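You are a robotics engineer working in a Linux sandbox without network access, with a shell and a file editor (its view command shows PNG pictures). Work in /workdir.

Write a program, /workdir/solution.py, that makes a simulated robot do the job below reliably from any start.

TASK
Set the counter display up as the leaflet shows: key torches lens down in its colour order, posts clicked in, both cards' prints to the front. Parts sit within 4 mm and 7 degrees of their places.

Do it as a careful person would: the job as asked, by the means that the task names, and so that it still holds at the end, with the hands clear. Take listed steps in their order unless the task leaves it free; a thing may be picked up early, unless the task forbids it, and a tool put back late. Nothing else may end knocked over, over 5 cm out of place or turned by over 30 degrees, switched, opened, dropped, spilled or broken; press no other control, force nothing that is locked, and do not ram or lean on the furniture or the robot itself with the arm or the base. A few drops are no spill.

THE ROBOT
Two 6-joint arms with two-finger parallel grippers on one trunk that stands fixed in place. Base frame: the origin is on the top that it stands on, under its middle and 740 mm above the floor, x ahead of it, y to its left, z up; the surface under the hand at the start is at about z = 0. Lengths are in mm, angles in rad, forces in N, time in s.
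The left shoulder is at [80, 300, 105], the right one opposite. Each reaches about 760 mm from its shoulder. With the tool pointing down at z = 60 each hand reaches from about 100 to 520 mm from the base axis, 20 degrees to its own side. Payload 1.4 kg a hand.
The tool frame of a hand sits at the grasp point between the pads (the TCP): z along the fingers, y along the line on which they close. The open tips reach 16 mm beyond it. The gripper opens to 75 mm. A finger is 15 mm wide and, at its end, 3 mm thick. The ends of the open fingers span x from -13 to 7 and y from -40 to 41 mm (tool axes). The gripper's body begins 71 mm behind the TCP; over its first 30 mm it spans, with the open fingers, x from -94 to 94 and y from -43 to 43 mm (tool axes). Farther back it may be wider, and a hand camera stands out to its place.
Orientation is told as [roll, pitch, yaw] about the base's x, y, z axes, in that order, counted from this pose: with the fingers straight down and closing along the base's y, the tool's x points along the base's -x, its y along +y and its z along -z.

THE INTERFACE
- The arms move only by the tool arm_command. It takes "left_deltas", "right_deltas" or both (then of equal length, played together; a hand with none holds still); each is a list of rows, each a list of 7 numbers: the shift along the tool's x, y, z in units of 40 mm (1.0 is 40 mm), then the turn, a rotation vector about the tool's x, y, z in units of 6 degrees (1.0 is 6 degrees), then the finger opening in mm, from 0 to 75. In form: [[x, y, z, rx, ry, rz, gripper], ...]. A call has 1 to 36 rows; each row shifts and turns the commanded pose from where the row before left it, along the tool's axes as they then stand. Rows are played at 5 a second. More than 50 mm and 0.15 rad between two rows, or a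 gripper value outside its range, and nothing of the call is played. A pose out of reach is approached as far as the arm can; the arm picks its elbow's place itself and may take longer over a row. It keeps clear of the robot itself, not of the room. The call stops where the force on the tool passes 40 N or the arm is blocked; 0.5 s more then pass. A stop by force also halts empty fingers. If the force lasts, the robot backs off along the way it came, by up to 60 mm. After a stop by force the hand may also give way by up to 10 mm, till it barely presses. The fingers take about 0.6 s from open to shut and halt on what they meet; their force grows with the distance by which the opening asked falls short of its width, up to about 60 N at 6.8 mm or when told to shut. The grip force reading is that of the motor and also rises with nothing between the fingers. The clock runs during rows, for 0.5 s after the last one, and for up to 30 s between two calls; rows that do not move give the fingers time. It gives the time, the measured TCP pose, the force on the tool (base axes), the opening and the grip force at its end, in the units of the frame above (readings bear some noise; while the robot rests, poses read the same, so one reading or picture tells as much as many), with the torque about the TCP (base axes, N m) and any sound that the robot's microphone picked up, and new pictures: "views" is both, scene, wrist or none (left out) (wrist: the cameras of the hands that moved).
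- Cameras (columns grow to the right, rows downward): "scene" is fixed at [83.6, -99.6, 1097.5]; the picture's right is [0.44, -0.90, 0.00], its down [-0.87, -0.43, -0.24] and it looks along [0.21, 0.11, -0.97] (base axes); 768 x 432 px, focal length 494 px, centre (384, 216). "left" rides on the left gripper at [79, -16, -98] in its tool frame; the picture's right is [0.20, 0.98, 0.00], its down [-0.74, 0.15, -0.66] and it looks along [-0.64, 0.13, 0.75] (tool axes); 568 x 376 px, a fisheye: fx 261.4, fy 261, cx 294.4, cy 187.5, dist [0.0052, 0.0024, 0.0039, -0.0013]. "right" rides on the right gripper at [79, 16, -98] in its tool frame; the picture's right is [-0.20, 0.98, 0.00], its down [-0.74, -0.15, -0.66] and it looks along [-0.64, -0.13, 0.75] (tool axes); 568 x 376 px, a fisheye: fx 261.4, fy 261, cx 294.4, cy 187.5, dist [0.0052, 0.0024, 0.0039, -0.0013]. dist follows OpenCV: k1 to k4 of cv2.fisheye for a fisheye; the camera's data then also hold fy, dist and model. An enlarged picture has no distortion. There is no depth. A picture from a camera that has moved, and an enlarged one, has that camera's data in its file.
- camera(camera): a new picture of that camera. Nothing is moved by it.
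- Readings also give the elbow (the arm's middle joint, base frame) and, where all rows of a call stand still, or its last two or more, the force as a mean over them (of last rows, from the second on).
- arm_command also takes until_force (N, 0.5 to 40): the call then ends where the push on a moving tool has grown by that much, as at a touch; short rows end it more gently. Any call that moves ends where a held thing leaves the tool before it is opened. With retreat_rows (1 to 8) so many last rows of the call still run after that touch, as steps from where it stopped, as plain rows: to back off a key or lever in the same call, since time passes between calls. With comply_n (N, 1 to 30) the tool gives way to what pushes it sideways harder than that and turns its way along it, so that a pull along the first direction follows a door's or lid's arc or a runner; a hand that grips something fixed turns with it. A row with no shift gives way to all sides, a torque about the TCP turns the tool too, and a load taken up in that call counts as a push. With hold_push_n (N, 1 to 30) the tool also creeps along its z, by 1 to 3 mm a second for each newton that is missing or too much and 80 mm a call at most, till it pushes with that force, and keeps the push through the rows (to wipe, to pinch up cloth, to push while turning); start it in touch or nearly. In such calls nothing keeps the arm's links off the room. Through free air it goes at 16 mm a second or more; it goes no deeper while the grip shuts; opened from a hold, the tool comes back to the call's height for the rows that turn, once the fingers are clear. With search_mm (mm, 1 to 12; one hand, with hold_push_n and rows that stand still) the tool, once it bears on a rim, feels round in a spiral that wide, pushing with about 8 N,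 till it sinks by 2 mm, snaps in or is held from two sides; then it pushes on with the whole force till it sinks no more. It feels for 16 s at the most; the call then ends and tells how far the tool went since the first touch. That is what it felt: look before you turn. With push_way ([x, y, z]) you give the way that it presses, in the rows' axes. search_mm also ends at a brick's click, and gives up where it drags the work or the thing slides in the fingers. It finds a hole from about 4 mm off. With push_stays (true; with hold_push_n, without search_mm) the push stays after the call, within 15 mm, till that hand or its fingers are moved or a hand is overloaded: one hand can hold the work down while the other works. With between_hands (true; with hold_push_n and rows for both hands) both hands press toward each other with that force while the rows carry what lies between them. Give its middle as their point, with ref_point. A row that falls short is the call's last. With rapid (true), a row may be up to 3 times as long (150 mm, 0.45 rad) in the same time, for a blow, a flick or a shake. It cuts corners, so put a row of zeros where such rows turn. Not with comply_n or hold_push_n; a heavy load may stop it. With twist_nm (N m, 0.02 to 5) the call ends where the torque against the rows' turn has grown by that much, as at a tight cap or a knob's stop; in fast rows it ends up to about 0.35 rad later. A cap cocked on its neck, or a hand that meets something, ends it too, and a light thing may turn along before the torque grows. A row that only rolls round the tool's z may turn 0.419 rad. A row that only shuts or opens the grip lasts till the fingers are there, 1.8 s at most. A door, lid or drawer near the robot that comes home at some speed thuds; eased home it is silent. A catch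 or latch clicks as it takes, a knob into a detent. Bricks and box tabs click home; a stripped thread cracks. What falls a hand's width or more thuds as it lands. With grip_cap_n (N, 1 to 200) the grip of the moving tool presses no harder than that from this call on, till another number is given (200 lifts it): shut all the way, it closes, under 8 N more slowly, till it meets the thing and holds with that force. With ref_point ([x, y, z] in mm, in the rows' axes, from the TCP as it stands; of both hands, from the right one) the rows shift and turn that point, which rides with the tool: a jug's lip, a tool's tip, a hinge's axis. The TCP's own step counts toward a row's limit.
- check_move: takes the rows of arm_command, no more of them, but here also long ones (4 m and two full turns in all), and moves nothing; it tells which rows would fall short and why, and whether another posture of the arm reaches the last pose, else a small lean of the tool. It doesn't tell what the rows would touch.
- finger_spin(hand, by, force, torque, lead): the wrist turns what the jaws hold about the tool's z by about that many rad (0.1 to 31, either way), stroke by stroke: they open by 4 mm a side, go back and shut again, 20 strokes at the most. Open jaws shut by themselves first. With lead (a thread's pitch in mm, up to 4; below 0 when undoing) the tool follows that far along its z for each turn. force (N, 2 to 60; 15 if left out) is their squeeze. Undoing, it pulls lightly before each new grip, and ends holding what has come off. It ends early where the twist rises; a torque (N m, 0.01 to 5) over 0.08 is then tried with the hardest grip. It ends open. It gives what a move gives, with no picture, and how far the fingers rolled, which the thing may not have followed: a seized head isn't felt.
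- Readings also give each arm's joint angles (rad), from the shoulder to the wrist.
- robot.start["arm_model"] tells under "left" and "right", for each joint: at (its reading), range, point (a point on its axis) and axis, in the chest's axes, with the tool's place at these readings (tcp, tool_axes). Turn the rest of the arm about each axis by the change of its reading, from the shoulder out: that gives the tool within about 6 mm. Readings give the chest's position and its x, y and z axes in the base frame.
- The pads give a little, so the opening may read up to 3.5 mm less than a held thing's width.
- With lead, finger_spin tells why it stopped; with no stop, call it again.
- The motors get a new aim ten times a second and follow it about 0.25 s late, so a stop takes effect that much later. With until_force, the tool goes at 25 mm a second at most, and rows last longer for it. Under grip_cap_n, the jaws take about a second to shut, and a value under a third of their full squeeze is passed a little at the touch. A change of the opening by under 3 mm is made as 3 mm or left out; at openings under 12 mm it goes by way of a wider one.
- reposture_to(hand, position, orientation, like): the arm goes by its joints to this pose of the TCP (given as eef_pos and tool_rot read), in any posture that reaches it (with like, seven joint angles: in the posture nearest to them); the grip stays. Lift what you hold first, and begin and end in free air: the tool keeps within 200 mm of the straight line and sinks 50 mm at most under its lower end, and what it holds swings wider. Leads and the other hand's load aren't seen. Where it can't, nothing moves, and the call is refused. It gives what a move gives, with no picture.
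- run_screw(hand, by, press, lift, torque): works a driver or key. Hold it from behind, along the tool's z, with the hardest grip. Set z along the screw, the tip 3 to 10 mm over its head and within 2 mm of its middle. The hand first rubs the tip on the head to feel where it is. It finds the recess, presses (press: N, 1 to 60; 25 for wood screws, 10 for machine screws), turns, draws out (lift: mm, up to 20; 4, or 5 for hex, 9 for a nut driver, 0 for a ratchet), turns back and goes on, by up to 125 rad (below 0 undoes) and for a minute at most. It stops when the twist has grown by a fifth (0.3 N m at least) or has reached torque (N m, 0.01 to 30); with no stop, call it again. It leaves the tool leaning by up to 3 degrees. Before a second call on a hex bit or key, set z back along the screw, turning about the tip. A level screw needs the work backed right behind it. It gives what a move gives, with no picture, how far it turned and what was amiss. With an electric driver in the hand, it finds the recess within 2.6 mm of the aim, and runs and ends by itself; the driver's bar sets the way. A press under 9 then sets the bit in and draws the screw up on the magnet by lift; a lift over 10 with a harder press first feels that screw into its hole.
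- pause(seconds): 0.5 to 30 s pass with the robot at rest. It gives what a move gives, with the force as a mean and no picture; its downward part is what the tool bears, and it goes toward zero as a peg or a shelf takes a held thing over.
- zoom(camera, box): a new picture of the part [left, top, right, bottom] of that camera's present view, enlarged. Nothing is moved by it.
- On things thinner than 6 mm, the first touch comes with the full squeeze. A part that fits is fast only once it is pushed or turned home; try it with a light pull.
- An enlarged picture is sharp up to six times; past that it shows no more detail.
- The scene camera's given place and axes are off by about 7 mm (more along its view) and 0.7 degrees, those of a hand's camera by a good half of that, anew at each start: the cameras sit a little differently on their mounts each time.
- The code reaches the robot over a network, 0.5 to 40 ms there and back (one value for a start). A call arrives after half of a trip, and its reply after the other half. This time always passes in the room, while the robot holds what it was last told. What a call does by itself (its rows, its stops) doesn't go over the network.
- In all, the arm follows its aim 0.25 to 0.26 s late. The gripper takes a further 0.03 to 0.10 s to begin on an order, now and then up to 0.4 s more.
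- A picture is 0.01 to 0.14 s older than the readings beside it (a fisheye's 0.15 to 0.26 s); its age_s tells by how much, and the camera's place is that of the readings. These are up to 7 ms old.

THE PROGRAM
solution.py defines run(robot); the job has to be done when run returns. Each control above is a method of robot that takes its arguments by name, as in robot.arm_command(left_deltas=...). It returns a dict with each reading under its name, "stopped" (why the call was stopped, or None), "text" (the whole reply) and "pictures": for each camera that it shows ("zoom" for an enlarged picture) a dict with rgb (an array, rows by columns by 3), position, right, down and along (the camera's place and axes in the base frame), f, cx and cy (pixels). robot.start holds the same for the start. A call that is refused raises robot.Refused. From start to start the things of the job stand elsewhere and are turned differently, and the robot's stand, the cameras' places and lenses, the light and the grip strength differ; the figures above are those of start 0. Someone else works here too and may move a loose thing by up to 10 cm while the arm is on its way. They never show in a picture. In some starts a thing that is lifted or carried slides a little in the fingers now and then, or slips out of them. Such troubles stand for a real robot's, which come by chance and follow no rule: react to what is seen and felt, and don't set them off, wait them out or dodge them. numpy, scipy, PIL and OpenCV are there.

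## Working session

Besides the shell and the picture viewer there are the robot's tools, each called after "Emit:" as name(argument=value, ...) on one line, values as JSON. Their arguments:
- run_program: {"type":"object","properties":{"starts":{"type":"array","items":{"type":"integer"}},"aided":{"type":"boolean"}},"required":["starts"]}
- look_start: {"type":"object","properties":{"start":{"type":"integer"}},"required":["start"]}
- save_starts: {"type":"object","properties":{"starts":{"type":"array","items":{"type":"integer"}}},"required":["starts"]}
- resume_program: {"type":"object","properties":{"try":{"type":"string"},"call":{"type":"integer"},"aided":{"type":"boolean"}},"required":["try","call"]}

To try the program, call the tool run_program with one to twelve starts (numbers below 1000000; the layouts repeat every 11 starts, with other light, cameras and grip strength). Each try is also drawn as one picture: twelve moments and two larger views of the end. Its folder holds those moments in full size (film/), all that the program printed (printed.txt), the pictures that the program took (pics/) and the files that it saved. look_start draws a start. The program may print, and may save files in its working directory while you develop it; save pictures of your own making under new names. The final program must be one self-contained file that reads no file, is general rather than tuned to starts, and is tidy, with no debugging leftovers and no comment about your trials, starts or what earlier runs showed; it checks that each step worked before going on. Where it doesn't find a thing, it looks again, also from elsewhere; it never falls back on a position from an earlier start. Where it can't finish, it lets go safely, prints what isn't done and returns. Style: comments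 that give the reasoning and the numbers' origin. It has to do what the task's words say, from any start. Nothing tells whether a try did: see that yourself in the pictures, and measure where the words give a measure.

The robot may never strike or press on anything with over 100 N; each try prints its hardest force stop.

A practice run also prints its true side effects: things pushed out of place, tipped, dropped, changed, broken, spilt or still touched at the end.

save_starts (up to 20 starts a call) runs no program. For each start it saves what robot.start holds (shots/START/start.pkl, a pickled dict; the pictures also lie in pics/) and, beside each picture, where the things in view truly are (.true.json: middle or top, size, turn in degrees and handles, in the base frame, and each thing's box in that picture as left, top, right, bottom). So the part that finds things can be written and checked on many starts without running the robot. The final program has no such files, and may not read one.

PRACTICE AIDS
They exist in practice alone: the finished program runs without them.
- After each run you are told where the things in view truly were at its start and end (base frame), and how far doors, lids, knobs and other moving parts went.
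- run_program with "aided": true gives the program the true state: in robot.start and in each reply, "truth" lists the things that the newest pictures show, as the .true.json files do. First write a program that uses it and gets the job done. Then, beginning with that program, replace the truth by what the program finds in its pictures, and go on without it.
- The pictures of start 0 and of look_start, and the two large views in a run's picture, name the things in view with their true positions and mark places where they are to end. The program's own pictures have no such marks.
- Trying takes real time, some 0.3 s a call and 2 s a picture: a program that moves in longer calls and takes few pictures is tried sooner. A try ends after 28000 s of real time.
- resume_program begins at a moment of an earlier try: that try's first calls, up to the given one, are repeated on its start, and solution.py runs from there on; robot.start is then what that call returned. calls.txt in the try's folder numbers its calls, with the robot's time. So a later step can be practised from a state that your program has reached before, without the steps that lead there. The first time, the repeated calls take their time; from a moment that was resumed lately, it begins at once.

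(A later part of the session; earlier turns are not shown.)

View /workdir/dev/v230.png

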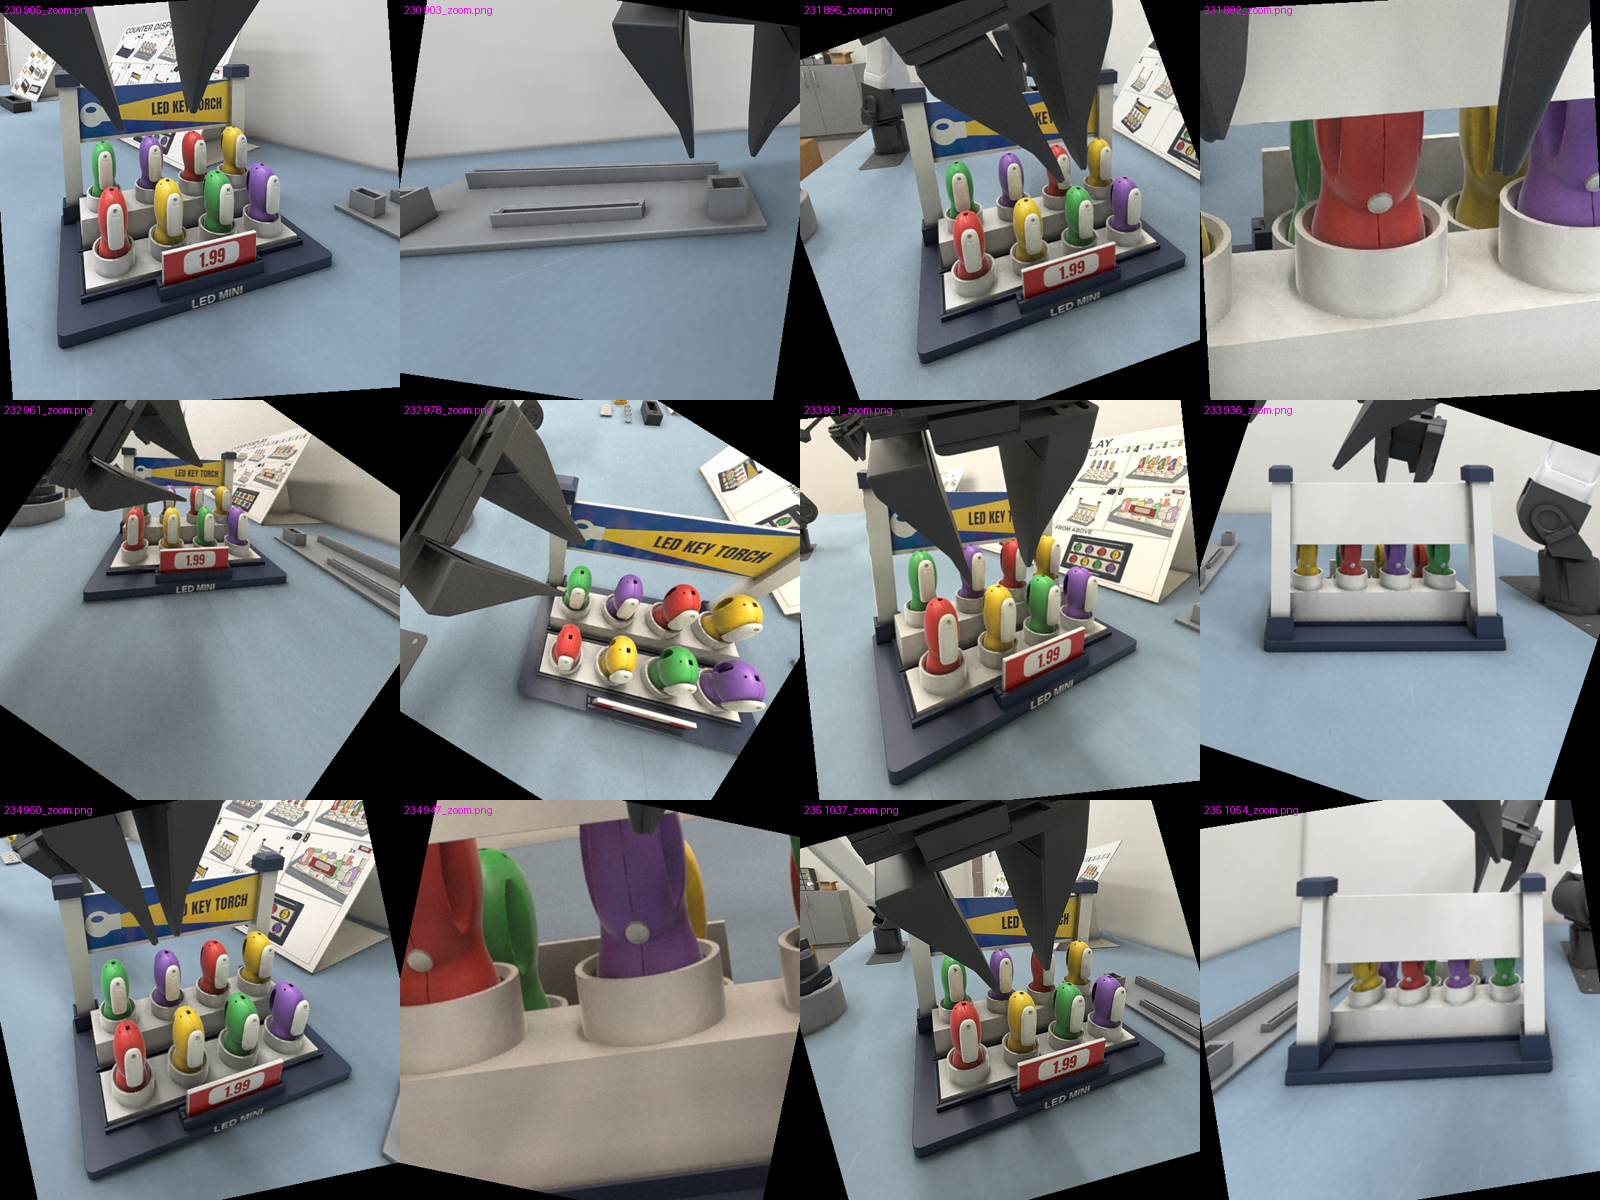

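View /workdir/dev/v236.png

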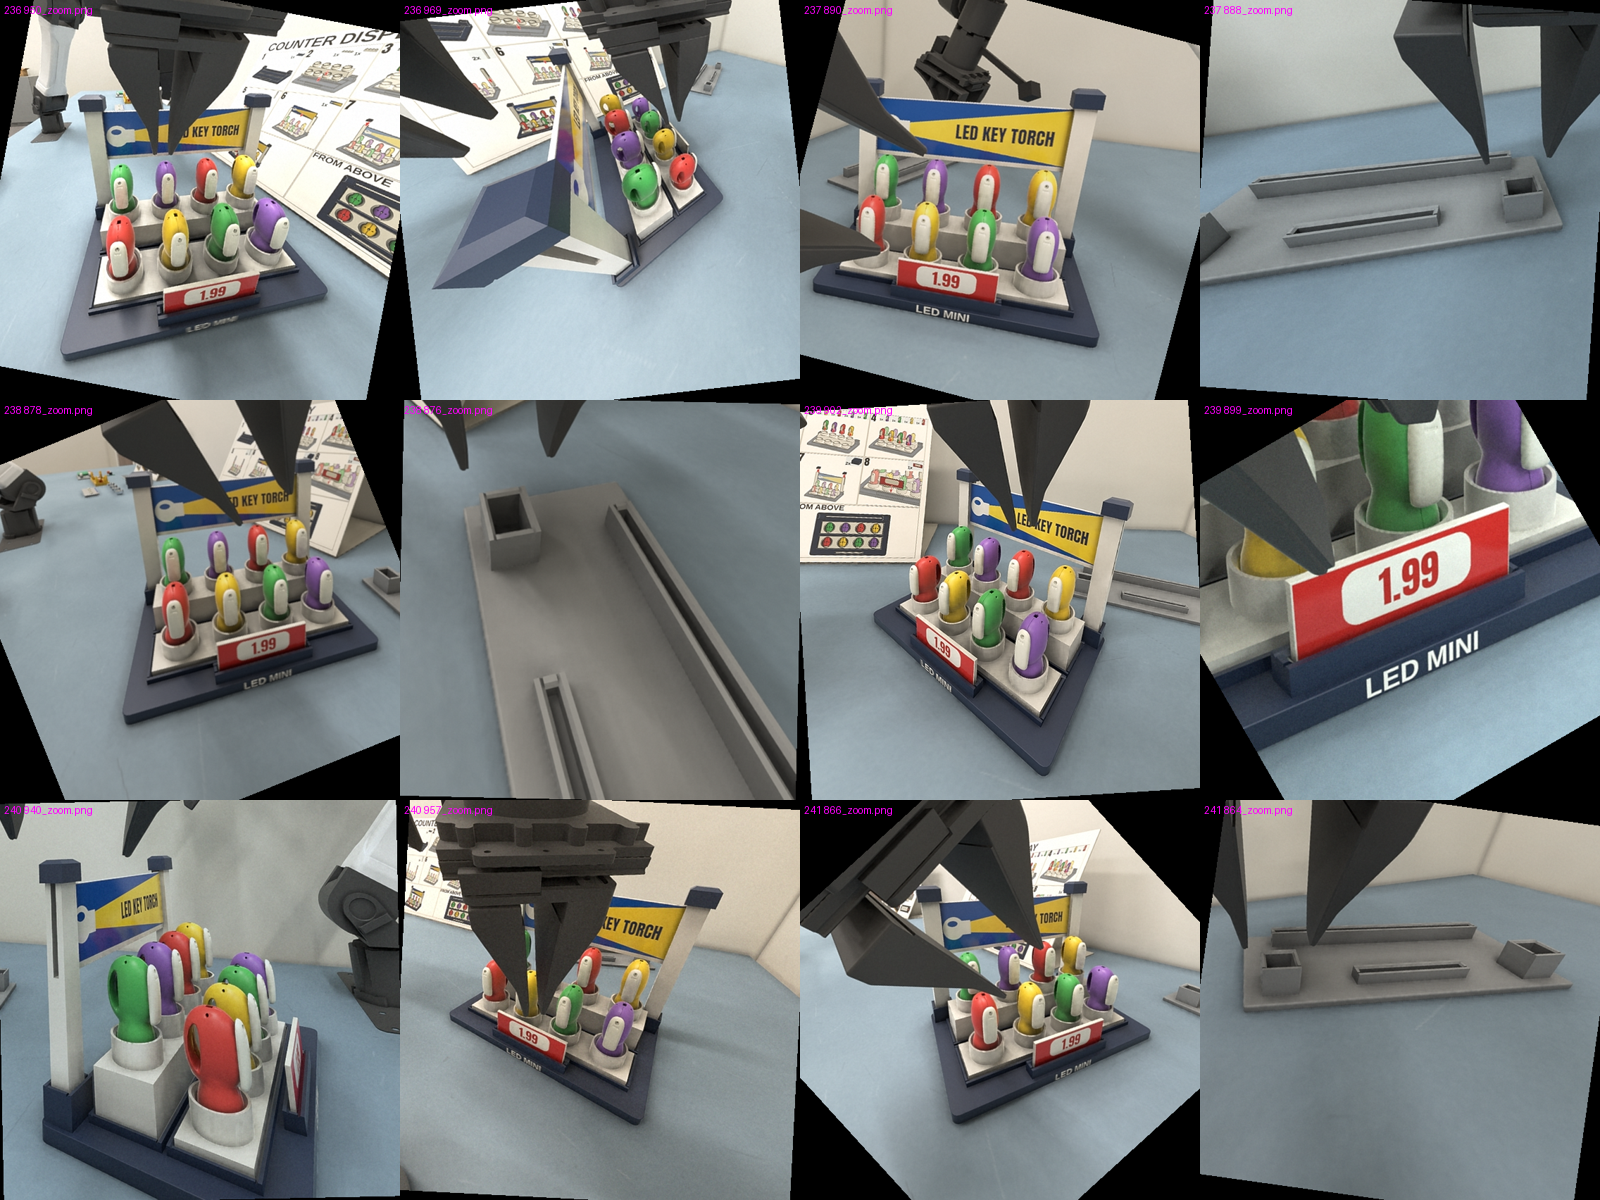

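```bash
cd /workdir && grep -n -A8 "def holds" solution.py; grep -n "clicked" solution.py; for s in $(seq 230 241); do sed "s/^/$s: /" runs/057_start$s/printed.txt; done | grep -v "is set up"; cmp solution.py runs/057_start241/solution.py && echo "solution.py is the file that ran"
```

```text
890:    def holds(self, pixels, margin=0):
891-        return ((pixels >= margin) & (pixels <= self.size - 1 - margin)).all(-1)
892-
893-    def sample(self, pixels):
894-        p = pixels.astype(np.float32)
895-        return cv2.remap(self.log, p[..., 0], p[..., 1], cv2.INTER_LINEAR, borderMode=cv2.BORDER_REPLICATE)
896-
897-
898-class Marks:
--
2014:    def holds(self, thing, distance, angle):
2015-        fast = self.clicked or not self.catch
2016-        return thing.seat is self and thing.known and fast and all(np.less(self.miss(thing), (distance, angle * DEG)))
2017-
2018-
2019-def shortfall(value, least, ample):
2020-    """A cost that is 0 from ample on, grows to 4 at least, and bars what lies under that."""
2021-    return np.where(value > least, 4 * (np.maximum(ample - value, 0) / (ample - least)) ** 2, np.inf)
2022-
236:CAUGHT = spread(0.2, 0.1, 0.4, 0.3)  # a post that has clicked in
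1993:        self.clicked = False
2011:        thing.put(self.pose @ shift(z=self.catch * (not self.clicked)) @ turn(z=spun), slack / 2, slack, self.parent)
2015:        fast = self.clicked or not self.catch
2488:        seat.clicked = self.snapped
2493:        """Takes a part that has not clicked in by the grasp in which a hand presses hardest."""
2617:                # What has clicked in, or carries other parts, or is shut in by them, is not taken out again.
2618:                bound = seat.clicked or any(len(self.group(part)) > 1 for part in (thing, *seat.guides))
231: the yellow torch has slipped in the left hand; trying again
232: the red torch has slipped in the left hand; trying again
234: the purple torch has slipped in the left hand; trying again
234: the post can't be made out in the hand; trying again
234: the post can't be made out in the hand; trying again
234: the post can't be made out in the hand; trying again
234: the right arm cannot reach a pose; trying again
234: the rack is not where it was; trying again
235: the red torch has slipped in the left hand; trying again
235: the yellow torch has slipped in the left hand; trying again
240: the low step is not where it was; trying again
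240: the header card does not go into its seat; trying again
solution.py is the file that ran
```

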